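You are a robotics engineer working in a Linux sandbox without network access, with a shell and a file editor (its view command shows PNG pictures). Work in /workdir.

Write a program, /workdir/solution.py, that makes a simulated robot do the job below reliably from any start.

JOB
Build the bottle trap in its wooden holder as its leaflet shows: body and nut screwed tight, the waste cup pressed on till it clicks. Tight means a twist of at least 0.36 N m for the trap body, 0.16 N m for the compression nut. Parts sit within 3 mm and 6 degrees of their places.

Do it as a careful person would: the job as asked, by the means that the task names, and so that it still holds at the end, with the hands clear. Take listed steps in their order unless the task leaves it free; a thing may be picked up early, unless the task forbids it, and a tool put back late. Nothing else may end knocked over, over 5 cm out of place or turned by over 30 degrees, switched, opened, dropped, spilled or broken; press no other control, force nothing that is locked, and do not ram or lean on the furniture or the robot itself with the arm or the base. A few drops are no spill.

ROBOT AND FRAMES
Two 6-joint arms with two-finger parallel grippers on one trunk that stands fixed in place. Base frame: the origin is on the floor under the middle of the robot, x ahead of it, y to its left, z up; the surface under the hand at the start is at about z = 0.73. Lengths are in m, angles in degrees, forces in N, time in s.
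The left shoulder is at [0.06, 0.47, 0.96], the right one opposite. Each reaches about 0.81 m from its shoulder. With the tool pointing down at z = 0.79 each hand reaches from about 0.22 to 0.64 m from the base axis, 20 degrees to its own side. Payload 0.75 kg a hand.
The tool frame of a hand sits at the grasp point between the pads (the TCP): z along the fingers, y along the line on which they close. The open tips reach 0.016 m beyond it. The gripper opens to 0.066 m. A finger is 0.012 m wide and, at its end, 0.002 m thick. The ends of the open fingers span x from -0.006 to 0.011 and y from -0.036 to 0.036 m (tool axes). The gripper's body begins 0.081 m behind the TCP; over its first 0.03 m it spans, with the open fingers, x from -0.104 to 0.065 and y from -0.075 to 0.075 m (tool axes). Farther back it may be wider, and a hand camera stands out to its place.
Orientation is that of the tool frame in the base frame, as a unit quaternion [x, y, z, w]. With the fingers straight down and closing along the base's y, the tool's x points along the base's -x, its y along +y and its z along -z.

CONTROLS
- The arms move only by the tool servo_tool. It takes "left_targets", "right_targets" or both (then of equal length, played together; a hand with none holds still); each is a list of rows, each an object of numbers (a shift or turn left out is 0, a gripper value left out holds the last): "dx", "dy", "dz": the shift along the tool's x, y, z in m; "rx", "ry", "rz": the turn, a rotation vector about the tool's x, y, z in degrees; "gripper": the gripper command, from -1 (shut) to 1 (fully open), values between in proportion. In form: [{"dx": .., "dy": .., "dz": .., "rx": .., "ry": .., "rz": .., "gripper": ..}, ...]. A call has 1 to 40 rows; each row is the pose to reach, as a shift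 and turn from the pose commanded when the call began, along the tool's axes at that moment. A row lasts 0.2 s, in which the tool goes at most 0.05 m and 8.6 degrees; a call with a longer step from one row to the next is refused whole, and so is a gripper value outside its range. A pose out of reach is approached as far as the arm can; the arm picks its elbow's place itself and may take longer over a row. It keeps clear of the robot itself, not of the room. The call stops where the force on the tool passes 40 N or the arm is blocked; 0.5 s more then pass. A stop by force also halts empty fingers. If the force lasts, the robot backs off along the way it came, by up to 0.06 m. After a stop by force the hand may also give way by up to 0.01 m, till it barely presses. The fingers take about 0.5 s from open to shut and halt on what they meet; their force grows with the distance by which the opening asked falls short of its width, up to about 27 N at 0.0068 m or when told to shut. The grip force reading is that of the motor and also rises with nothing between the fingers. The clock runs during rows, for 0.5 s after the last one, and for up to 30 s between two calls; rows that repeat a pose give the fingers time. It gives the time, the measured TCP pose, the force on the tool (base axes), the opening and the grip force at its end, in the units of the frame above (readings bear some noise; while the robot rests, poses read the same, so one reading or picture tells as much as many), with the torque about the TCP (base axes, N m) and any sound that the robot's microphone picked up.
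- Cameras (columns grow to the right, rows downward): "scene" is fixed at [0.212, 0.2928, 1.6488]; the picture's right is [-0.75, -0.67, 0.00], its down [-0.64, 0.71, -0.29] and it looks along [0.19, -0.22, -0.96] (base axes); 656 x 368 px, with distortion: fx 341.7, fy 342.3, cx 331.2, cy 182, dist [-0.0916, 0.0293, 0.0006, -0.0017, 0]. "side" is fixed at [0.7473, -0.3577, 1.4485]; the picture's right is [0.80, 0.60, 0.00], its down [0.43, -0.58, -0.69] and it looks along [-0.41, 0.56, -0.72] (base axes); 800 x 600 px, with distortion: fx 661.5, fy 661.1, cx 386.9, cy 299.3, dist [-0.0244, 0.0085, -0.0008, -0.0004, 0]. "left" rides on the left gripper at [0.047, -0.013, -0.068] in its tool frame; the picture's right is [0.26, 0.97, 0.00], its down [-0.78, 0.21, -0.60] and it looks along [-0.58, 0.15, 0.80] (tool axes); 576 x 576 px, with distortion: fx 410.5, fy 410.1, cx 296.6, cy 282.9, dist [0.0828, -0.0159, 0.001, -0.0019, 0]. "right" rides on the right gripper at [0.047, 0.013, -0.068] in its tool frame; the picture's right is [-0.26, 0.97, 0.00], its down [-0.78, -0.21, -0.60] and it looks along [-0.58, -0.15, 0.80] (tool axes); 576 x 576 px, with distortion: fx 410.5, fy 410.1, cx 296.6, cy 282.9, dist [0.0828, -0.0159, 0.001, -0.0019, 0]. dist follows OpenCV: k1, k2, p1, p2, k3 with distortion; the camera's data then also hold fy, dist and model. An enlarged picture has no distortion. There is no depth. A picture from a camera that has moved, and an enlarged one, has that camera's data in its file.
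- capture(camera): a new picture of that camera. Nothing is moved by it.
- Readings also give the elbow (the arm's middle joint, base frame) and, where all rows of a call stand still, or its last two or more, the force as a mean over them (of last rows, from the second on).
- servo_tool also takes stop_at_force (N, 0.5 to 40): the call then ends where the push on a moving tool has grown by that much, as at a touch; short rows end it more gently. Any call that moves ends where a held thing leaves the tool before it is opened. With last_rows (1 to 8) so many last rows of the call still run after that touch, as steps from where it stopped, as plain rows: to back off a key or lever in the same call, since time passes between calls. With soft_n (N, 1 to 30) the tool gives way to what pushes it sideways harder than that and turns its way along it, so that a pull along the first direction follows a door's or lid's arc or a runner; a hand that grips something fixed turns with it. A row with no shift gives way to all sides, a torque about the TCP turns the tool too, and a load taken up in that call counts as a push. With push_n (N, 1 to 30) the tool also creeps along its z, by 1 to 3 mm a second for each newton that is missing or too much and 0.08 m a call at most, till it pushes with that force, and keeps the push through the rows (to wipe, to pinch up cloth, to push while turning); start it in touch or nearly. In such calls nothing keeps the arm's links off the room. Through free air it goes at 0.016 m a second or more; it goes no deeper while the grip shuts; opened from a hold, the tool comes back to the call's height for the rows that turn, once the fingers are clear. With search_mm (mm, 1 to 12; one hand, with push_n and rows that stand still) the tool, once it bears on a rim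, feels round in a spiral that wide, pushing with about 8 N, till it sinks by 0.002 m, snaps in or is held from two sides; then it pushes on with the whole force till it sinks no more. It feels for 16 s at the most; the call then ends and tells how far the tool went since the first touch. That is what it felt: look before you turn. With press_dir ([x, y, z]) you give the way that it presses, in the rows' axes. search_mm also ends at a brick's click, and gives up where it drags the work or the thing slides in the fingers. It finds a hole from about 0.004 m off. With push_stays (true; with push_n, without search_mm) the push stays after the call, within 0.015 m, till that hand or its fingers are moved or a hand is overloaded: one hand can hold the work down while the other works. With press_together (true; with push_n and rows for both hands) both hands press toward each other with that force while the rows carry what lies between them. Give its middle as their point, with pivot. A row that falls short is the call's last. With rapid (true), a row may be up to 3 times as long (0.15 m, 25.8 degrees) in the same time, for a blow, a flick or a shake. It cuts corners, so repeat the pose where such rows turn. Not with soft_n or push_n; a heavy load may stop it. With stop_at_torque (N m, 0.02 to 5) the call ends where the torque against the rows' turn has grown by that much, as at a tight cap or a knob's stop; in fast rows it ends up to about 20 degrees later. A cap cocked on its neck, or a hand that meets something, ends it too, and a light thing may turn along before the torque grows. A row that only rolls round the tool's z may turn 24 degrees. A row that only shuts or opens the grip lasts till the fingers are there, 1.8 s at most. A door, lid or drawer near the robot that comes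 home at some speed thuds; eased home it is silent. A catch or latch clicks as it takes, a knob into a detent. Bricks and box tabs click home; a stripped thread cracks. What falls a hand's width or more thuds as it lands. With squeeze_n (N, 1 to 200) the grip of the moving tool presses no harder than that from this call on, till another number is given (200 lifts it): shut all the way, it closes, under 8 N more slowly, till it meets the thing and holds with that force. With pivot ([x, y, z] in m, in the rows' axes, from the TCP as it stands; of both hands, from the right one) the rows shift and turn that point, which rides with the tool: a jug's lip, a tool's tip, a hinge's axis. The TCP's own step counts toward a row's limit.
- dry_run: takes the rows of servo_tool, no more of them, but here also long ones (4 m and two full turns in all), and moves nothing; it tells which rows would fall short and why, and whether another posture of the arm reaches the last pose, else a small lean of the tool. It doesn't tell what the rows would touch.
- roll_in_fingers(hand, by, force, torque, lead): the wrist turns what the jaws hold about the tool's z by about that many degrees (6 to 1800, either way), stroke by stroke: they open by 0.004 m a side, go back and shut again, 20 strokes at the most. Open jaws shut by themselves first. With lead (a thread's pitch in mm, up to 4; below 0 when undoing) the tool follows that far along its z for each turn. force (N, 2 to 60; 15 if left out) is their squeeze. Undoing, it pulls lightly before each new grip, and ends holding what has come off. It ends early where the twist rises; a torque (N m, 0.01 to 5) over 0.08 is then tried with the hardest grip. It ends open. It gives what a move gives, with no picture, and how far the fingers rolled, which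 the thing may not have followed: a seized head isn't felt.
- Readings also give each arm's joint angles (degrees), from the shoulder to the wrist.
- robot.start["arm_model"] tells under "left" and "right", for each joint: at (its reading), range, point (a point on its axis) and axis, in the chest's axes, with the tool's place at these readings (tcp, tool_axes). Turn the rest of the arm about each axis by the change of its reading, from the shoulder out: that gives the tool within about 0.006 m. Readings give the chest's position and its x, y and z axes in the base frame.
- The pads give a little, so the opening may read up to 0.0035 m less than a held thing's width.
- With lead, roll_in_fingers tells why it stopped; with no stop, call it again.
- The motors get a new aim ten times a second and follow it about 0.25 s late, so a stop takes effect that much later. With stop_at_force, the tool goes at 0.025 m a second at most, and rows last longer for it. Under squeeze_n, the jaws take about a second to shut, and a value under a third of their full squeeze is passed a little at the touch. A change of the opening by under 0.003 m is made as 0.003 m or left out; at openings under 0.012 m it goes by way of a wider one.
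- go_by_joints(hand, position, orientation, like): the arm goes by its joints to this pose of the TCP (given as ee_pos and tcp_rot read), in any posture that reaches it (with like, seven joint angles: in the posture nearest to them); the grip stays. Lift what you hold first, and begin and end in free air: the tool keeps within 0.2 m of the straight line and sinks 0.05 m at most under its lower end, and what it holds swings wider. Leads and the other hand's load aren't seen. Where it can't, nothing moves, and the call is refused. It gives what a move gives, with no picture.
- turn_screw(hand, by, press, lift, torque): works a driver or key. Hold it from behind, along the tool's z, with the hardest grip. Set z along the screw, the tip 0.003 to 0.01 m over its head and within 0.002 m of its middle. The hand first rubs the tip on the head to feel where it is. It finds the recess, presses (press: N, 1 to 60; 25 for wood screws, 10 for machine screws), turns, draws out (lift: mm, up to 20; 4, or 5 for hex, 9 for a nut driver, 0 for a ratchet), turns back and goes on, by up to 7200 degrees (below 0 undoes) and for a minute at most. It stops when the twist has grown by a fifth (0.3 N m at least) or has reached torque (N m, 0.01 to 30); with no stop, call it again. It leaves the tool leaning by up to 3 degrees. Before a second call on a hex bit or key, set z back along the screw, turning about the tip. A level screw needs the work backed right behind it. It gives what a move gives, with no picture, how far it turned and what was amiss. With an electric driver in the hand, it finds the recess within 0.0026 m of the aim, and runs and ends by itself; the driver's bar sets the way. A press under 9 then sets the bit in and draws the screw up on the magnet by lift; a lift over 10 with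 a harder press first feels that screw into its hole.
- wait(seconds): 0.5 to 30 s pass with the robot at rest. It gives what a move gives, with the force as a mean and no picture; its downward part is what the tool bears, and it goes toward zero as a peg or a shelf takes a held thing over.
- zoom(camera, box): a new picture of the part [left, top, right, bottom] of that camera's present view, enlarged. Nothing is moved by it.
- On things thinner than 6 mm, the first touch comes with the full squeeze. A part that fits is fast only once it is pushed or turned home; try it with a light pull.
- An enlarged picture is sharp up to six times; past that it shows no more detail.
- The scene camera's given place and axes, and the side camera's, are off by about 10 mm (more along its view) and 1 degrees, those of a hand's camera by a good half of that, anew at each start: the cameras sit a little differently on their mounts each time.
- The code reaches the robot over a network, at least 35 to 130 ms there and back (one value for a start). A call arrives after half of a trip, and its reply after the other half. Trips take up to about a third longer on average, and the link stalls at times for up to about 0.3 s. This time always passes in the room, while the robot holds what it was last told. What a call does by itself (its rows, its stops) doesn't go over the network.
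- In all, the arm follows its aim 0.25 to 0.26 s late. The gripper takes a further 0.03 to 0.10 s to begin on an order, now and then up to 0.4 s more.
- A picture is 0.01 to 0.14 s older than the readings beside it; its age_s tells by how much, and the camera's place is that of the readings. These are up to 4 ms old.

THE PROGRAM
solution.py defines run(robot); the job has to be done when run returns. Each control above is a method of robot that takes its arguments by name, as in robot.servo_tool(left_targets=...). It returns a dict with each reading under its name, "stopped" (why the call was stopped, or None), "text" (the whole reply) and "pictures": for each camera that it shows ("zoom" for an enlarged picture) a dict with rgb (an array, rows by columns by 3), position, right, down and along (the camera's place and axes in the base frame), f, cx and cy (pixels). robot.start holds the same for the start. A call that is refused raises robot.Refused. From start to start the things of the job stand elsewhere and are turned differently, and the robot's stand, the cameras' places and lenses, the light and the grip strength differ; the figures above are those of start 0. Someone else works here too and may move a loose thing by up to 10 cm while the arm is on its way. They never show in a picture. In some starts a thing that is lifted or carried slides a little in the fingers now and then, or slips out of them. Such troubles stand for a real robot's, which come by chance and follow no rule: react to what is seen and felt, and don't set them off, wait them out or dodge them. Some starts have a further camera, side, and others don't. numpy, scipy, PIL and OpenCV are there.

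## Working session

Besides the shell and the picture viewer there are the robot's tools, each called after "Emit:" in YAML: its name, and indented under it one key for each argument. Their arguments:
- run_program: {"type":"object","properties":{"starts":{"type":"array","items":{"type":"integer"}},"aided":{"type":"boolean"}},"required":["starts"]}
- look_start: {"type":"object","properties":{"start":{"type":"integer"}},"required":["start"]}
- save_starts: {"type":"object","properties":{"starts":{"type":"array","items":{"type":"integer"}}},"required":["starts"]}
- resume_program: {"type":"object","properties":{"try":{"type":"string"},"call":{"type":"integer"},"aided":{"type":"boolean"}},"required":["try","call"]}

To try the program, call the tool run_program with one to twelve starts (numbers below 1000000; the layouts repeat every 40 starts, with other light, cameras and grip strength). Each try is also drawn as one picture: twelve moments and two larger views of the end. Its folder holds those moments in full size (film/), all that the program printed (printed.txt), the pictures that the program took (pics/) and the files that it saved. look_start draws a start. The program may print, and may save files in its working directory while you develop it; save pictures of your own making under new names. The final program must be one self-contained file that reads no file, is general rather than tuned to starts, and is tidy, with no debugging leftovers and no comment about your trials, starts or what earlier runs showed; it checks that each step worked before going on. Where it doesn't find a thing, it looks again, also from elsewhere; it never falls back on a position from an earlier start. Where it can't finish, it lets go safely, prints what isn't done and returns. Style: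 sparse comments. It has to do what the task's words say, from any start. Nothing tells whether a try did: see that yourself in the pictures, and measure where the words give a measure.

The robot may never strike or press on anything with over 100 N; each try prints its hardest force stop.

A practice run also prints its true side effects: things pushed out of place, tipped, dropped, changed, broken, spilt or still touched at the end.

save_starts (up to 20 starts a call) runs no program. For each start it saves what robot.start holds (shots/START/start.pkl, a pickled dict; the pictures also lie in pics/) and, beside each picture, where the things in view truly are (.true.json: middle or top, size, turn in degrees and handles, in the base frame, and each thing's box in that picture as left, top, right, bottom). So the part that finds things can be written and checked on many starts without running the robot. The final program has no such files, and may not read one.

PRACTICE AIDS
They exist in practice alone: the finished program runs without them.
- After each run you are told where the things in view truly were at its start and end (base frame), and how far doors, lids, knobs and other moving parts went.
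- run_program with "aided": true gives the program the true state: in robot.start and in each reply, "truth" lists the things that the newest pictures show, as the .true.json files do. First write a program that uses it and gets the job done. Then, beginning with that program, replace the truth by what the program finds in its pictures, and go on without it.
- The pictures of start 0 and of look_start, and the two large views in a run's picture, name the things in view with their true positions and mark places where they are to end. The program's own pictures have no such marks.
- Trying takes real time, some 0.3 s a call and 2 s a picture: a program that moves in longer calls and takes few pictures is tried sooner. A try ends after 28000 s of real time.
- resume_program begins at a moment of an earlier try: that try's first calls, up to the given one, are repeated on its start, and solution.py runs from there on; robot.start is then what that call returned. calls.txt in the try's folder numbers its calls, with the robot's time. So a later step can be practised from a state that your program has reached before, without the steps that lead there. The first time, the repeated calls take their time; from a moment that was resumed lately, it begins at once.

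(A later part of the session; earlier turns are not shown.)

View /workdir/runs/092_start37/film.png

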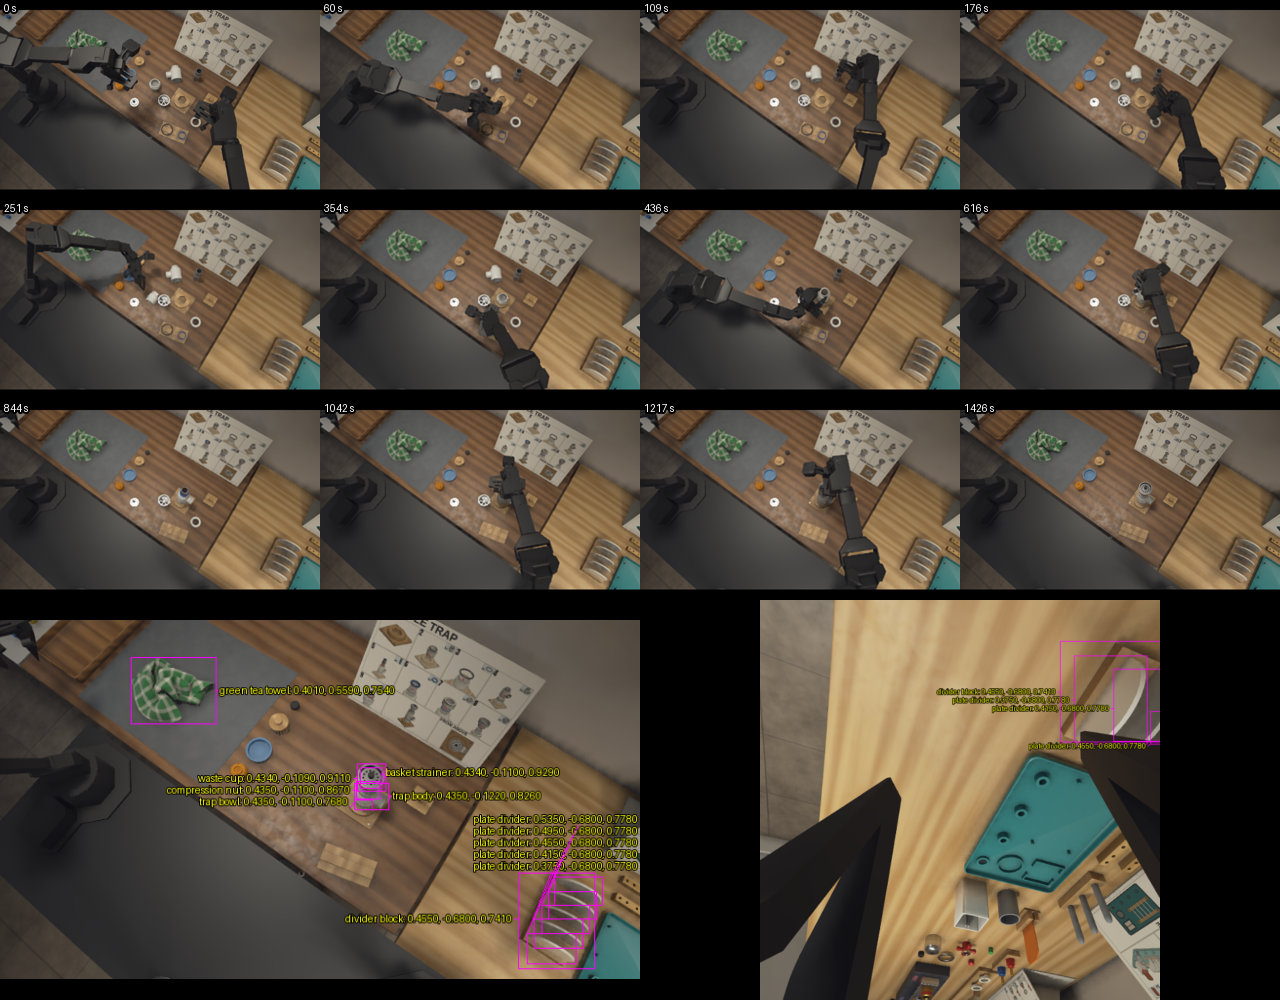

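Emit:
run_program:
  starts: [1008,1009,1010,1011,1012,1013,1014,1015,1016,1017,1018,1019]

```text
start 1008: the program ran to its end; ended at 1358 s after 905 calls; force stops 0; side effects: none; picture: runs/093_start1008/film.png
truly, at the start (base frame, m): trap bowl middle [0.37, 0.236, 0.76], turned 66.0 degrees; bowl seal middle [0.307, 0.11, 0.746], turned -90.0 degrees; inlet tube middle [0.512, -0.104, 0.782], turned 55.0 degrees; tube seal middle [0.307, 0.03, 0.747], turned -90.0 degrees; basket strainer middle [0.278, 0.212, 0.744], turned 33.0 degrees; trap body middle [0.565, 0.225, 0.756], turned 73.0 degrees; compression nut middle [0.396, -0.093, 0.742], turned -66.0 degrees; waste cup middle [0.573, 0.104, 0.749], turned 164.0 degrees; seal rest middle [0.307, 0.075, 0.737], turned 0.0 degrees; tube stand middle [0.525, -0.035, 0.747], turned -90.0 degrees; soap tank middle [0.31, 0.41, 0.753], turned -90.0 degrees; drip dish middle [0.395, 0.41, 0.738], turned -90.0 degrees; bristle head middle [0.49, 0.41, 0.749], turned -90.0 degrees; tank cap middle [0.565, 0.41, 0.739], turned -90.0 degrees
truly, at the end (base frame, m): trap bowl middle [0.435, 0.09, 0.768], turned 27.0 degrees; bowl seal middle [0.435, 0.089, 0.784], turned -74.0 degrees; inlet tube middle [0.436, 0.09, 0.853], turned -19.0 degrees; tube seal middle [0.436, 0.09, 0.872], turned -16.0 degrees; basket strainer middle [0.436, 0.091, 0.929], turned -77.0 degrees; trap body middle [0.435, 0.078, 0.826], turned -89.0 degrees; compression nut middle [0.435, 0.09, 0.867], turned -178.0 degrees; waste cup middle [0.436, 0.09, 0.911], turned 154.0 degrees; plate divider middle [0.375, -0.48, 0.778], turned -90.0 degrees; green tea towel middle [0.401, 0.759, 0.754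], its own corners [[0.395, 0.777, 0.733], [0.489, 0.649, 0.745], [0.32, 0.684, 0.733], [0.361, 0.892, 0.733]], 23% lying open; plate divider middle [0.415, -0.48, 0.778], turned -90.0 degrees; plate divider middle [0.455, -0.48, 0.778], turned -90.0 degrees; soap tank middle [0.31, 0.41, 0.753], turned -90.0 degrees; plate divider middle [0.495, -0.48, 0.778], turned -90.0 degrees; divider block middle [0.455, -0.48, 0.741], turned -90.0 degrees
The trap is built.

start 1009: the program ran to its end; ended at 1305 s after 842 calls; force stops 0; side effects: none; picture: runs/093_start1009/film.png
truly, at the start (base frame, m): trap bowl middle [0.503, 0.309, 0.76], turned 82.0 degrees; bowl seal middle [0.301, 0.161, 0.746], turned -120.0 degrees; inlet tube middle [0.57, 0.063, 0.782], turned -179.0 degrees; tube seal middle [0.261, 0.092, 0.747], turned -120.0 degrees; basket strainer middle [0.433, 0.233, 0.744], turned -179.0 degrees; trap body middle [0.56, 0.16, 0.756], turned 141.0 degrees; compression nut middle [0.416, -0.076, 0.742], turned -172.0 degrees; waste cup middle [0.287, -0.077, 0.749], turned 73.0 degrees; soap tank middle [0.31, 0.41, 0.753], turned -90.0 degrees; bristle head middle [0.49, 0.41, 0.749], turned -90.0 degrees; drip dish middle [0.395, 0.41, 0.738], turned -90.0 degrees; tube stand middle [0.525, -0.035, 0.747], turned -90.0 degrees; seal rest middle [0.283, 0.131, 0.737], turned -30.0 degrees; tank cap middle [0.565, 0.41, 0.739], turned -90.0 degrees
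truly, at the end (base frame, m): trap bowl middle [0.435, 0.09, 0.768], turned 27.0 degrees; bowl seal middle [0.435, 0.09, 0.784], turned -44.0 degrees; inlet tube middle [0.436, 0.091, 0.853], turned -171.0 degrees; tube seal middle [0.436, 0.09, 0.872], turned -114.0 degrees; basket strainer middle [0.436, 0.091, 0.929], turned 142.0 degrees; trap body middle [0.435, 0.079, 0.826], turned -90.0 degrees; compression nut middle [0.435, 0.09, 0.867], turned 16.0 degrees; waste cup middle [0.436, 0.091, 0.911], turned 103.0 degrees; plate divider middle [0.375, -0.48, 0.778], turned -90.0 degrees; green tea towel middle [0.401, 0.759, 0.754], its own corners [[0.395, 0.777, 0.733], [0.489, 0.649, 0.745], [0.32, 0.684, 0.733], [0.361, 0.892, 0.733]], 23% lying open; plate divider middle [0.415, -0.48, 0.778], turned -90.0 degrees; plate divider middle [0.455, -0.48, 0.778], turned -90.0 degrees; soap tank middle [0.31, 0.41, 0.753], turned -90.0 degrees; plate divider middle [0.495, -0.48, 0.778], turned -90.0 degrees; divider block middle [0.455, -0.48, 0.741], turned -90.0 degrees
Trouble: the tube seal has missed its seat
The trap is built.

start 1010: the program ran to its end; ended at 1235 s after 840 calls; force stops 0; side effects: none; picture: runs/093_start1010/film.png
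truly, at the start (base frame, m): trap bowl middle [0.56, -0.007, 0.76], turned -120.0 degrees; bowl seal middle [0.3, 0.019, 0.746], turned -110.0 degrees; inlet tube middle [0.265, -0.163, 0.782], turned -175.0 degrees; tube seal middle [0.273, -0.056, 0.747], turned -110.0 degrees; basket strainer middle [0.341, 0.207, 0.744], turned -70.0 degrees; trap body middle [0.548, 0.141, 0.756], turned 117.0 degrees; compression nut middle [0.399, -0.093, 0.742], turned -156.0 degrees; waste cup middle [0.39, -0.2, 0.749], turned -14.0 degrees; tube stand middle [0.525, -0.135, 0.747], turned -90.0 degrees; seal rest middle [0.288, -0.014, 0.737], turned -20.0 degrees; soap tank middle [0.31, 0.31, 0.753], turned -90.0 degrees; drip dish middle [0.395, 0.31, 0.738], turned -90.0 degrees; bristle head middle [0.49, 0.31, 0.749], turned -90.0 degrees; plate divider middle [0.455, -0.58, 0.778], turned -90.0 degrees; plate divider middle [0.415, -0.58, 0.778], turned -90.0 degrees; plate divider middle [0.535, -0.58, 0.778], turned -90.0 degrees
truly, at the end (base frame, m): trap bowl middle [0.435, -0.01, 0.768], turned -153.0 degrees; bowl seal middle [0.435, -0.01, 0.784], turned -147.0 degrees; inlet tube middle [0.436, -0.01, 0.853], turned 114.0 degrees; tube seal middle [0.436, -0.01, 0.872], turned -61.0 degrees; basket strainer middle [0.435, -0.01, 0.929], turned -160.0 degrees; trap body middle [0.435, -0.022, 0.826], turned -90.0 degrees; compression nut middle [0.435, -0.01, 0.867], turned -45.0 degrees; waste cup middle [0.436, -0.01, 0.911], turned -73.0 degrees; plate divider middle [0.375, -0.58, 0.778], turned -90.0 degrees; plate divider middle [0.415, -0.58, 0.778], turned -90.0 degrees; green tea towel middle [0.401, 0.659, 0.754], its own corners [[0.395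, 0.677, 0.733], [0.489, 0.549, 0.745], [0.32, 0.584, 0.733], [0.361, 0.792, 0.733]], 23% lying open; plate divider middle [0.455, -0.58, 0.778], turned -90.0 degrees; plate divider middle [0.495, -0.58, 0.778], turned -90.0 degrees; divider block middle [0.455, -0.58, 0.741], turned -90.0 degrees; plate divider middle [0.535, -0.58, 0.778], turned -90.0 degrees
The trap is built.

start 1011: the program ran to its end; ended at 1395 s after 953 calls; force stops 0; side effects: none; picture: runs/093_start1011/film.png
truly, at the start (base frame, m): trap bowl middle [0.464, 0.061, 0.76], turned -81.0 degrees; bowl seal middle [0.372, -0.203, 0.746], turned -76.0 degrees; inlet tube middle [0.578, -0.17, 0.782], turned -26.0 degrees; tube seal middle [0.391, -0.28, 0.747], turned -76.0 degrees; basket strainer middle [0.348, -0.008, 0.744], turned -13.0 degrees; trap body middle [0.623, 0.082, 0.756], turned -152.0 degrees; compression nut middle [0.61, -0.311, 0.742], turned 9.0 degrees; waste cup middle [0.596, -0.035, 0.749], turned -69.0 degrees; soap tank middle [0.36, 0.21, 0.753], turned -90.0 degrees; seal rest middle [0.38, -0.237, 0.737], turned 14.0 degrees; drip dish middle [0.445, 0.21, 0.738], turned -90.0 degrees; tube stand middle [0.524, -0.218, 0.747], turned -100.0 degrees; bristle head middle [0.54, 0.21, 0.749], turned -90.0 degrees; tank cap middle [0.615, 0.21, 0.739], turned -90.0 degrees
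truly, at the end (base frame, m): trap bowl middle [0.485, -0.11, 0.768], turned -153.0 degrees; bowl seal middle [0.485, -0.11, 0.784], turned -160.0 degrees; inlet tube middle [0.485, -0.109, 0.853], turned -26.0 degrees; tube seal middle [0.485, -0.109, 0.872], turned 123.0 degrees; basket strainer middle [0.484, -0.11, 0.929], turned -23.0 degrees; trap body middle [0.485, -0.121, 0.826], turned -88.0 degrees; compression nut middle [0.485, -0.11, 0.867], turned -145.0 degrees; waste cup middle [0.485, -0.109, 0.911], turned -108.0 degrees; plate divider middle [0.425, -0.68, 0.778], turned -90.0 degrees; plate divider middle [0.465, -0.68, 0.778], turned -90.0 degrees; green tea towel middle [0.451, 0.559, 0.754], its own corners [[0.445, 0.577, 0.733], [0.538, 0.449, 0.745], [0.37, 0.485, 0.733], [0.41, 0.693, 0.733]], 23% lying open; plate divider middle [0.505, -0.68, 0.778], turned -90.0 degrees; divider block middle [0.505, -0.68, 0.741], turned -90.0 degrees; plate divider middle [0.545, -0.68, 0.778], turned -90.0 degrees
The trap is built.

start 1012: the program ran to its end; ended at 1409 s after 933 calls; force stops 0; side effects: none; picture: runs/093_start1012/film.png
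truly, at the start (base frame, m): trap bowl middle [0.578, 0.06, 0.76], turned 135.0 degrees; bowl seal middle [0.258, 0.005, 0.746], turned -85.0 degrees; inlet tube middle [0.387, 0.014, 0.79], turned 54.0 degrees; tube seal middle [0.265, -0.075, 0.747], turned -85.0 degrees; basket strainer middle [0.311, 0.22, 0.744], turned 167.0 degrees; trap body middle [0.593, 0.217, 0.756], turned -99.0 degrees; compression nut middle [0.607, -0.125, 0.742], turned 150.0 degrees; waste cup middle [0.454, 0.191, 0.749], turned -55.0 degrees; seal rest middle [0.261, -0.03, 0.737], turned 5.0 degrees; tube stand middle [0.525, -0.085, 0.747], turned -90.0 degrees; soap tank middle [0.31, 0.36, 0.753], turned -90.0 degrees; drip dish middle [0.395, 0.36, 0.738], turned -90.0 degrees
truly, at the end (base frame, m): trap bowl middle [0.435, 0.04, 0.768], turned 86.0 degrees; bowl seal middle [0.436, 0.04, 0.784], turned 10.0 degrees; inlet tube middle [0.435, 0.04, 0.853], turned -9.0 degrees; tube seal middle [0.435, 0.04, 0.872], turned -37.0 degrees; basket strainer middle [0.434, 0.039, 0.929], turned 17.0 degrees; trap body middle [0.435, 0.029, 0.826], turned -91.0 degrees; compression nut middle [0.435, 0.04, 0.867], turned 16.0 degrees; waste cup middle [0.435, 0.04, 0.911], turned -15.0 degrees; plate divider middle [0.375, -0.53, 0.778], turned -90.0 degrees; green tea towel middle [0.401, 0.709, 0.754], its own corners [[0.395, 0.727, 0.733], [0.488, 0.599, 0.745], [0.32, 0.635, 0.733], [0.36, 0.843, 0.733]], 23% lying open; plate divider middle [0.415, -0.53, 0.778], turned -90.0 degrees; plate divider middle [0.455, -0.53, 0.778], turned -90.0 degrees; plate divider middle [0.495, -0.53, 0.778], turned -90.0 degrees; divider block middle [0.455, -0.53, 0.741], turned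 -90.0 degrees; soap tank middle [0.31, 0.36, 0.753], turned -90.0 degrees; plate divider middle [0.535, -0.53, 0.778], turned -90.0 degrees
Trouble: the tube seal is not home
The trap is built.

start 1013: the program ran to its end; ended at 1371 s after 913 calls; force stops 0; side effects: none; picture: runs/093_start1013/film.png
truly, at the start (base frame, m): trap bowl middle [0.313, 0.09, 0.76], turned -17.0 degrees; bowl seal middle [0.281, -0.022, 0.746], turned -81.0 degrees; inlet tube middle [0.447, -0.277, 0.782], turned -180.0 degrees; tube seal middle [0.294, -0.101, 0.747], turned -81.0 degrees; basket strainer middle [0.403, 0.003, 0.744], turned 67.0 degrees; trap body middle [0.536, 0.05, 0.756], turned 108.0 degrees; compression nut middle [0.581, -0.114, 0.742], turned 50.0 degrees; waste cup middle [0.339, -0.25, 0.749], turned 134.0 degrees; soap tank middle [0.31, 0.21, 0.753], turned -90.0 degrees; tube stand middle [0.525, -0.235, 0.747], turned -90.0 degrees; seal rest middle [0.287, -0.056, 0.737], turned 9.0 degrees; drip dish middle [0.395, 0.21, 0.738], turned -90.0 degrees; bristle head middle [0.49, 0.21, 0.749], turned -90.0 degrees; tank cap middle [0.565, 0.21, 0.739], turned -90.0 degrees; plate divider middle [0.375, -0.68, 0.778], turned -90.0 degrees; plate divider middle [0.415, -0.68, 0.778], turned -90.0 degrees
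truly, at the end (base frame, m): trap bowl middle [0.435, -0.11, 0.768], turned -93.0 degrees; bowl seal middle [0.435, -0.11, 0.784], turned 150.0 degrees; inlet tube middle [0.435, -0.109, 0.853], turned -163.0 degrees; tube seal middle [0.435, -0.109, 0.872], turned -162.0 degrees; basket strainer middle [0.437, -0.11, 0.929], turned 53.0 degrees; trap body middle [0.435, -0.121, 0.826], turned -89.0 degrees; compression nut middle [0.435, -0.11, 0.867], turned -112.0 degrees; waste cup middle [0.435, -0.109, 0.911], turned 33.0 degrees; plate divider middle [0.375, -0.68, 0.778], turned -90.0 degrees; plate divider middle [0.415, -0.68, 0.778], turned -90.0 degrees; plate divider middle [0.455, -0.68, 0.778], turned -90.0 degrees; green tea towel middle [0.401, 0.559, 0.754], its own corners [[0.395, 0.577, 0.733], [0.489, 0.449, 0.745], [0.32, 0.484, 0.733], [0.361, 0.692, 0.733]], 23% lying open; plate divider middle [0.495, -0.68, 0.778], turned -90.0 degrees; divider block middle [0.455, -0.68, 0.741], turned -90.0 degrees; plate divider middle [0.535, -0.68, 0.778], turned -90.0 degrees
The trap is built.

start 1014: the program ran to its end; ended at 1315 s after 852 calls; force stops 0; side effects: none; picture: runs/093_start1014/film.png
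truly, at the start (base frame, m): trap bowl middle [0.576, 0.095, 0.76], turned -44.0 degrees; bowl seal middle [0.312, -0.027, 0.746], turned -92.0 degrees; inlet tube middle [0.326, -0.329, 0.782], turned -57.0 degrees; tube seal middle [0.31, -0.107, 0.747], turned -92.0 degrees; basket strainer middle [0.362, 0.107, 0.744], turned 73.0 degrees; trap body middle [0.613, -0.073, 0.756], turned 146.0 degrees; compression nut middle [0.658, -0.275, 0.742], turned -36.0 degrees; waste cup middle [0.427, -0.228, 0.749], turned -90.0 degrees; soap tank middle [0.36, 0.21, 0.753], turned -90.0 degrees; seal rest middle [0.311, -0.062, 0.737], turned -2.0 degrees; drip dish middle [0.445, 0.21, 0.738], turned -90.0 degrees; bristle head middle [0.54, 0.21, 0.749], turned -90.0 degrees; tube stand middle [0.575, -0.235, 0.747], turned -90.0 degrees; tank cap middle [0.615, 0.21, 0.739], turned -90.0 degrees
truly, at the end (base frame, m): trap bowl middle [0.485, -0.11, 0.768], turned -33.0 degrees; bowl seal middle [0.485, -0.109, 0.784], turned -110.0 degrees; inlet tube middle [0.486, -0.109, 0.853], turned -120.0 degrees; tube seal middle [0.486, -0.11, 0.872], turned -155.0 degrees; basket strainer middle [0.485, -0.11, 0.929], turned 22.0 degrees; trap body middle [0.485, -0.121, 0.826], turned -91.0 degrees; compression nut middle [0.485, -0.11, 0.867], turned 172.0 degrees; waste cup middle [0.486, -0.109, 0.911], turned -141.0 degrees; plate divider middle [0.425, -0.68, 0.778], turned -90.0 degrees; plate divider middle [0.465, -0.68, 0.778], turned -90.0 degrees; green tea towel middle [0.451, 0.559, 0.754], its own corners [[0.445, 0.577, 0.733], [0.538, 0.449, 0.745], [0.37, 0.485, 0.733], [0.41, 0.693, 0.733]], 23% lying open; plate divider middle [0.505, -0.68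, 0.778], turned -90.0 degrees; divider block middle [0.505, -0.68, 0.741], turned -90.0 degrees; plate divider middle [0.545, -0.68, 0.778], turned -90.0 degrees
The trap is built.

start 1015: the program ran to its end; ended at 1308 s after 889 calls; force stops 0; side effects: none; picture: runs/093_start1015/film.png
truly, at the start (base frame, m): trap bowl middle [0.341, 0.298, 0.76], turned -128.0 degrees; bowl seal middle [0.343, 0.197, 0.746], turned -97.0 degrees; inlet tube middle [0.434, 0.051, 0.79], turned 6.0 degrees; tube seal middle [0.334, 0.118, 0.747], turned -97.0 degrees; basket strainer middle [0.601, 0.223, 0.744], turned -159.0 degrees; trap body middle [0.566, 0.129, 0.758], turned -174.0 degrees; compression nut middle [0.401, -0.055, 0.742], turned 65.0 degrees; waste cup middle [0.608, 0.044, 0.749], turned 96.0 degrees; soap tank middle [0.36, 0.41, 0.753], turned -90.0 degrees; seal rest middle [0.339, 0.163, 0.737], turned -7.0 degrees; drip dish middle [0.445, 0.41, 0.738], turned -90.0 degrees; bristle head middle [0.54, 0.41, 0.749], turned -90.0 degrees; tank cap middle [0.615, 0.41, 0.739], turned -90.0 degrees; tube stand middle [0.575, -0.035, 0.747], turned -90.0 degrees
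truly, at the end (base frame, m): trap bowl middle [0.485, 0.09, 0.768], turned -34.0 degrees; bowl seal middle [0.486, 0.09, 0.784], turned 10.0 degrees; inlet tube middle [0.486, 0.09, 0.853], turned 55.0 degrees; tube seal middle [0.486, 0.089, 0.872], turned 4.0 degrees; basket strainer middle [0.486, 0.09, 0.929], turned -149.0 degrees; trap body middle [0.485, 0.079, 0.826], turned -91.0 degrees; compression nut middle [0.485, 0.09, 0.867], turned -97.0 degrees; waste cup middle [0.486, 0.09, 0.911], turned 26.0 degrees; plate divider middle [0.425, -0.48, 0.778], turned -90.0 degrees; green tea towel middle [0.451, 0.759, 0.754], its own corners [[0.445, 0.777, 0.733], [0.538, 0.649, 0.745], [0.37, 0.685, 0.733], [0.41, 0.893, 0.733]], 23% lying open; soap tank middle [0.36, 0.41, 0.753], turned -90.0 degrees; plate divider middle [0.465, -0.48, 0.778], turned -90.0 degrees; plate divider middle [0.505, -0.48, 0.778], turned -90.0 degrees
The trap is built.

start 1016: the program ran to its end; ended at 1407 s after 958 calls; force stops 0; side effects: none; picture: runs/093_start1016/film.png
truly, at the start (base frame, m): trap bowl middle [0.509, 0.148, 0.76], turned 122.0 degrees; bowl seal middle [0.33, 0.05, 0.746], turned -97.0 degrees; inlet tube middle [0.573, -0.02, 0.782], turned 70.0 degrees; tube seal middle [0.32, -0.029, 0.747], turned -97.0 degrees; basket strainer middle [0.303, 0.15, 0.744], turned 77.0 degrees; trap body middle [0.455, -0.155, 0.756], turned 130.0 degrees; compression nut middle [0.438, -0.274, 0.742], turned 176.0 degrees; waste cup middle [0.318, -0.191, 0.749], turned 6.0 degrees; seal rest middle [0.326, 0.015, 0.737], turned -7.0 degrees; soap tank middle [0.36, 0.26, 0.753], turned -90.0 degrees; drip dish middle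 [0.445, 0.26, 0.738], turned -90.0 degrees; bristle head middle [0.54, 0.26, 0.749], turned -90.0 degrees; tank cap middle [0.615, 0.26, 0.739], turned -90.0 degrees
truly, at the end (base frame, m): trap bowl middle [0.485, -0.06, 0.768], turned 146.0 degrees; bowl seal middle [0.486, -0.06, 0.784], turned -115.0 degrees; inlet tube middle [0.485, -0.061, 0.853], turned 87.0 degrees; tube seal middle [0.485, -0.061, 0.872], turned -161.0 degrees; basket strainer middle [0.483, -0.061, 0.929], turned 39.0 degrees; trap body middle [0.484, -0.071, 0.826], turned -95.0 degrees; compression nut middle [0.485, -0.06, 0.867], turned -56.0 degrees; waste cup middle [0.485, -0.061, 0.911], turned -74.0 degrees; plate divider middle [0.425, -0.63, 0.778], turned -90.0 degrees; plate divider middle [0.465, -0.63, 0.778], turned -90.0 degrees; green tea towel middle [0.451, 0.609, 0.754], its own corners [[0.445, 0.627, 0.733], [0.539, 0.499, 0.745], [0.37, 0.534, 0.733], [0.411, 0.742, 0.733]], 23% lying open; plate divider middle [0.505, -0.63, 0.778], turned -90.0 degrees; divider block middle [0.505, -0.63, 0.741], turned -90.0 degrees; plate divider middle [0.545, -0.63, 0.778], turned -90.0 degrees
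Trouble: the bowl is not where it should be
The trap is built.

start 1017: the program ran to its end; ended at 1492 s after 997 calls; force stops 0; side effects: none; picture: runs/093_start1017/film.png
truly, at the start (base frame, m): trap bowl middle [0.415, 0.207, 0.76], turned -78.0 degrees; bowl seal middle [0.334, 0.07, 0.746], turned -90.0 degrees; inlet tube middle [0.308, -0.112, 0.782], turned -111.0 degrees; tube seal middle [0.334, -0.01, 0.747], turned -90.0 degrees; basket strainer middle [0.611, 0.058, 0.744], turned 2.0 degrees; trap body middle [0.622, 0.201, 0.756], turned 126.0 degrees; compression nut middle [0.448, -0.073, 0.742], turned -156.0 degrees; waste cup middle [0.32, 0.171, 0.749], turned 135.0 degrees; soap tank middle [0.36, 0.36, 0.753], turned -90.0 degrees; seal rest middle [0.334, 0.035, 0.737], turned 0.0 degrees; drip dish middle [0.445, 0.36, 0.738], turned -90.0 degrees; bristle head middle [0.54, 0.36, 0.749], turned -90.0 degrees; tube stand middle [0.575, -0.085, 0.747], turned -90.0 degrees; tank cap middle [0.615, 0.36, 0.739], turned -90.0 degrees
truly, at the end (base frame, m): trap bowl middle [0.485, 0.04, 0.768], turned -153.0 degrees; bowl seal middle [0.485, 0.04, 0.784], turned -21.0 degrees; inlet tube middle [0.485, 0.039, 0.853], turned -89.0 degrees; tube seal middle [0.485, 0.039, 0.872], turned -30.0 degrees; basket strainer middle [0.484, 0.039, 0.929], turned 56.0 degrees; trap body middle [0.485, 0.028, 0.826], turned -91.0 degrees; compression nut middle [0.485, 0.04, 0.867], turned -48.0 degrees; waste cup middle [0.485, 0.039, 0.911], turned 63.0 degrees; plate divider middle [0.425, -0.53, 0.778], turned -90.0 degrees; green tea towel middle [0.451, 0.709, 0.754], its own corners [[0.445, 0.727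, 0.733], [0.539, 0.599, 0.745], [0.37, 0.634, 0.733], [0.411, 0.842, 0.733]], 23% lying open; plate divider middle [0.465, -0.53, 0.778], turned -90.0 degrees; plate divider middle [0.505, -0.53, 0.778], turned -90.0 degrees
Trouble: the tube seal is not home
The trap is built.

start 1018: the program ran to its end; ended at 1394 s after 812 calls; force stops 0; side effects: none; picture: runs/093_start1018/film.png
truly, at the start (base frame, m): trap bowl middle [0.362, 0.153, 0.76], turned -20.0 degrees; bowl seal middle [0.271, 0.113, 0.746], turned -93.0 degrees; inlet tube middle [0.449, -0.11, 0.782], turned 81.0 degrees; tube seal middle [0.266, 0.033, 0.747], turned -93.0 degrees; basket strainer middle [0.277, -0.069, 0.744], turned -39.0 degrees; trap body middle [0.551, 0.257, 0.756], turned -77.0 degrees; compression nut middle [0.607, 0.056, 0.742], turned 163.0 degrees; waste cup middle [0.369, -0.067, 0.749], turned -111.0 degrees; seal rest middle [0.269, 0.078, 0.737], turned -3.0 degrees; soap tank middle [0.31, 0.41, 0.753], turned -90.0 degrees; drip dish middle [0.395, 0.41, 0.738], turned -90.0 degrees; bristle head middle [0.49, 0.41, 0.749], turned -90.0 degrees; tank cap middle [0.565, 0.41, 0.739], turned -90.0 degrees; tube stand middle [0.525, -0.035, 0.747], turned -90.0 degrees
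truly, at the end (base frame, m): trap bowl middle [0.435, 0.09, 0.768], turned 87.0 degrees; bowl seal middle [0.434, 0.09, 0.784], turned -15.0 degrees; inlet tube middle [0.436, 0.09, 0.853], turned -11.0 degrees; tube seal middle [0.436, 0.09, 0.872], turned -7.0 degrees; basket strainer middle [0.436, 0.09, 0.929], turned 51.0 degrees; trap body middle [0.435, 0.078, 0.826], turned -89.0 degrees; compression nut middle [0.435, 0.09, 0.867], turned -84.0 degrees; waste cup middle [0.436, 0.09, 0.911], turned -102.0 degrees; plate divider middle [0.375, -0.48, 0.778], turned -90.0 degrees; green tea towel middle [0.401, 0.759, 0.754], its own corners [[0.395, 0.777, 0.733], [0.489, 0.649, 0.745], [0.32, 0.684, 0.733], [0.361, 0.892, 0.733]], 23% lying open; plate divider middle [0.415, -0.48, 0.778], turned -90.0 degrees; soap tank middle [0.31, 0.41, 0.753], turned -90.0 degrees; plate divider middle [0.455, -0.48, 0.778], turned -90.0 degrees; plate divider middle [0.495, -0.48, 0.778], turned -90.0 degrees; divider block middle [0.455, -0.48, 0.741], turned -90.0 degrees; drip dish middle [0.395, 0.41, 0.738], turned -90.0 degrees
The trap is built.

start 1019: the program ran to its end; ended at 1311 s after 809 calls; force stops 0; side effects: none; picture: runs/093_start1019/film.png
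truly, at the start (base frame, m): trap bowl middle [0.549, 0.053, 0.76], turned 40.0 degrees; bowl seal middle [0.319, 0.158, 0.746], turned -93.0 degrees; inlet tube middle [0.403, 0.015, 0.782], turned 66.0 degrees; tube seal middle [0.315, 0.078, 0.747], turned -93.0 degrees; basket strainer middle [0.367, 0.303, 0.744], turned 76.0 degrees; trap body middle [0.541, 0.238, 0.756], turned -127.0 degrees; compression nut middle [0.432, -0.078, 0.742], turned -119.0 degrees; waste cup middle [0.306, -0.041, 0.749], turned 124.0 degrees; seal rest middle [0.317, 0.123, 0.737], turned -3.0 degrees; soap tank middle [0.31, 0.41, 0.753], turned -90.0 degrees; drip dish middle [0.395, 0.41, 0.738], turned -90.0 degrees; tube stand middle [0.525, -0.035, 0.747], turned -90.0 degrees; bristle head middle [0.49, 0.41, 0.749], turned -90.0 degrees; tank cap middle [0.565, 0.41, 0.739], turned -90.0 degrees; plate divider middle [0.375, -0.48, 0.778], turned -90.0 degrees; plate divider middle [0.415, -0.48, 0.778], turned -90.0 degrees
truly, at the end (base frame, m): trap bowl middle [0.435, 0.09, 0.768], turned -93.0 degrees; bowl seal middle [0.435, 0.09, 0.784], turned 6.0 degrees; inlet tube middle [0.436, 0.09, 0.853], turned 114.0 degrees; tube seal middle [0.436, 0.09, 0.872], turned 53.0 degrees; basket strainer middle [0.436, 0.091, 0.929], turned 146.0 degrees; trap body middle [0.435, 0.079, 0.826], turned -88.0 degrees; compression nut middle [0.435, 0.09, 0.867], turned 50.0 degrees; waste cup middle [0.436, 0.09, 0.911], turned 135.0 degrees; plate divider middle [0.375, -0.48, 0.778], turned -90.0 degrees; green tea towel middle [0.401, 0.759, 0.754], its own corners [[0.395, 0.777, 0.733], [0.488, 0.649, 0.745], [0.32, 0.685, 0.733], [0.36, 0.893, 0.733]], 23%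 lying open; plate divider middle [0.415, -0.48, 0.778], turned -90.0 degrees; soap tank middle [0.31, 0.41, 0.753], turned -90.0 degrees; plate divider middle [0.455, -0.48, 0.778], turned -90.0 degrees; plate divider middle [0.495, -0.48, 0.778], turned -90.0 degrees; divider block middle [0.455, -0.48, 0.741], turned -90.0 degrees; drip dish middle [0.395, 0.41, 0.738], turned -90.0 degrees
Trouble: the bowl is not where it was
The trap is built.
```

```bash
cd /workdir && python - <<'E'
import glob,cv2,numpy as np
ims=[]
for d in sorted(glob.glob('runs/09[23]_start*')):
    f=sorted(glob.glob(d+'/film/11_*.png'))[0]; im=cv2.imread(f)
    im=cv2.resize(im,(440,247),interpolation=cv2.INTER_AREA); cv2.putText(im,d.split('start')[1],(4,16),0,0.55,(0,255,255),2); ims.append(im)
while len(ims)%4: ims.append(np.zeros_like(ims[0]))
cv2.imwrite('v/a.png',np.vstack([np.hstack(ims[i:i+4]) for i in range(0,len(ims),4)]))
E
cmp solution.py /tmp/built_092.py && cmp solution.py runs/093_start1019/solution.py && echo unchanged; grep -c Trouble runs/09[23]_*/printed.txt | grep -v ":0"
```

```text
unchanged
runs/092_start32/printed.txt:1
runs/092_start35/printed.txt:3
runs/092_start37/printed.txt:3
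runs/093_start1009/printed.txt:1
runs/093_start1012/printed.txt:1
runs/093_start1016/printed.txt:1
runs/093_start1017/printed.txt:1
runs/093_start1019/printed.txt:1
```

View /workdir/v/a.png

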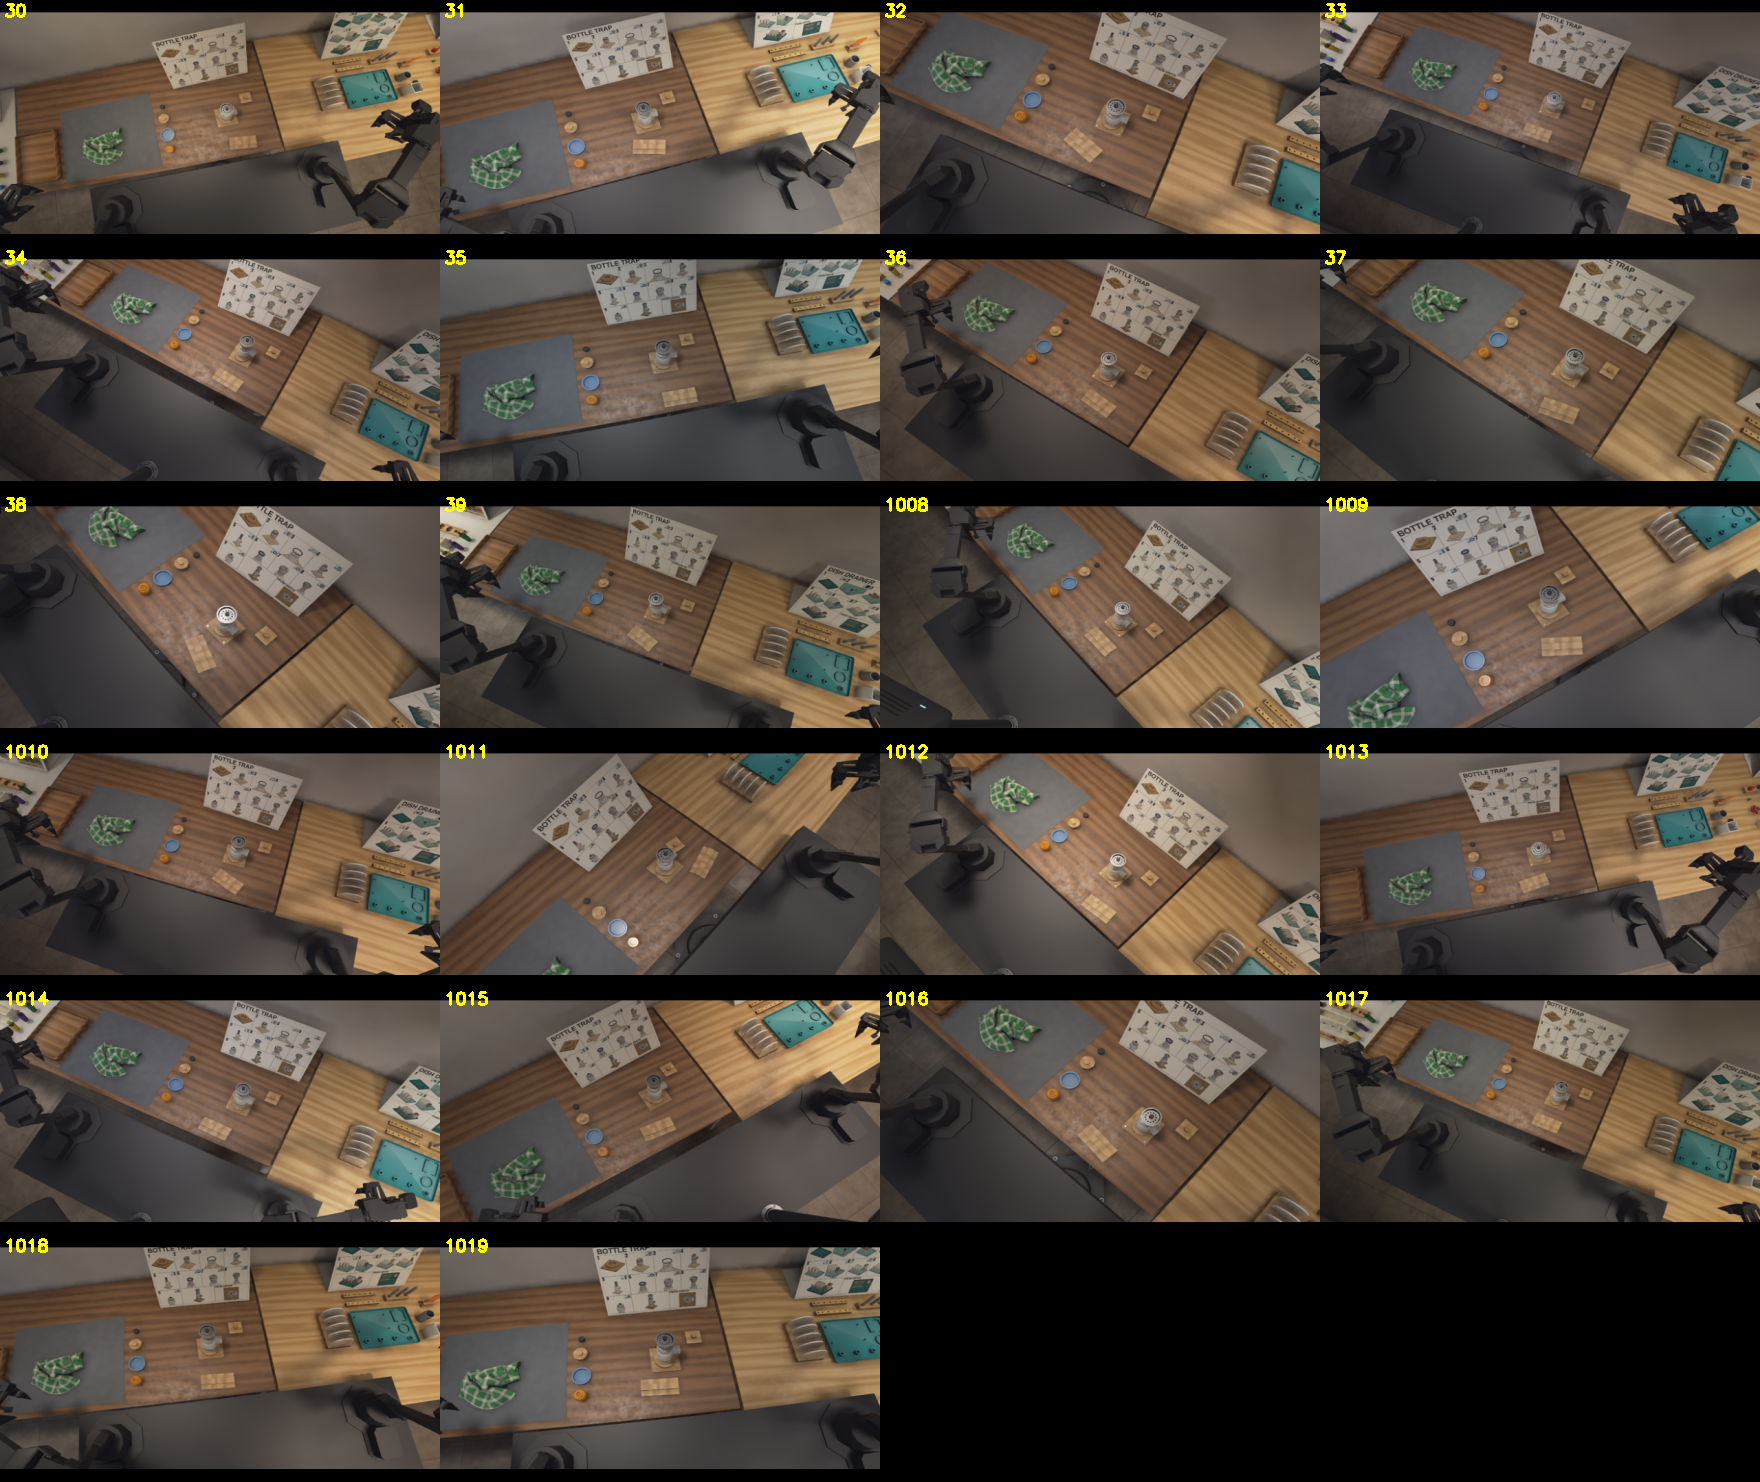

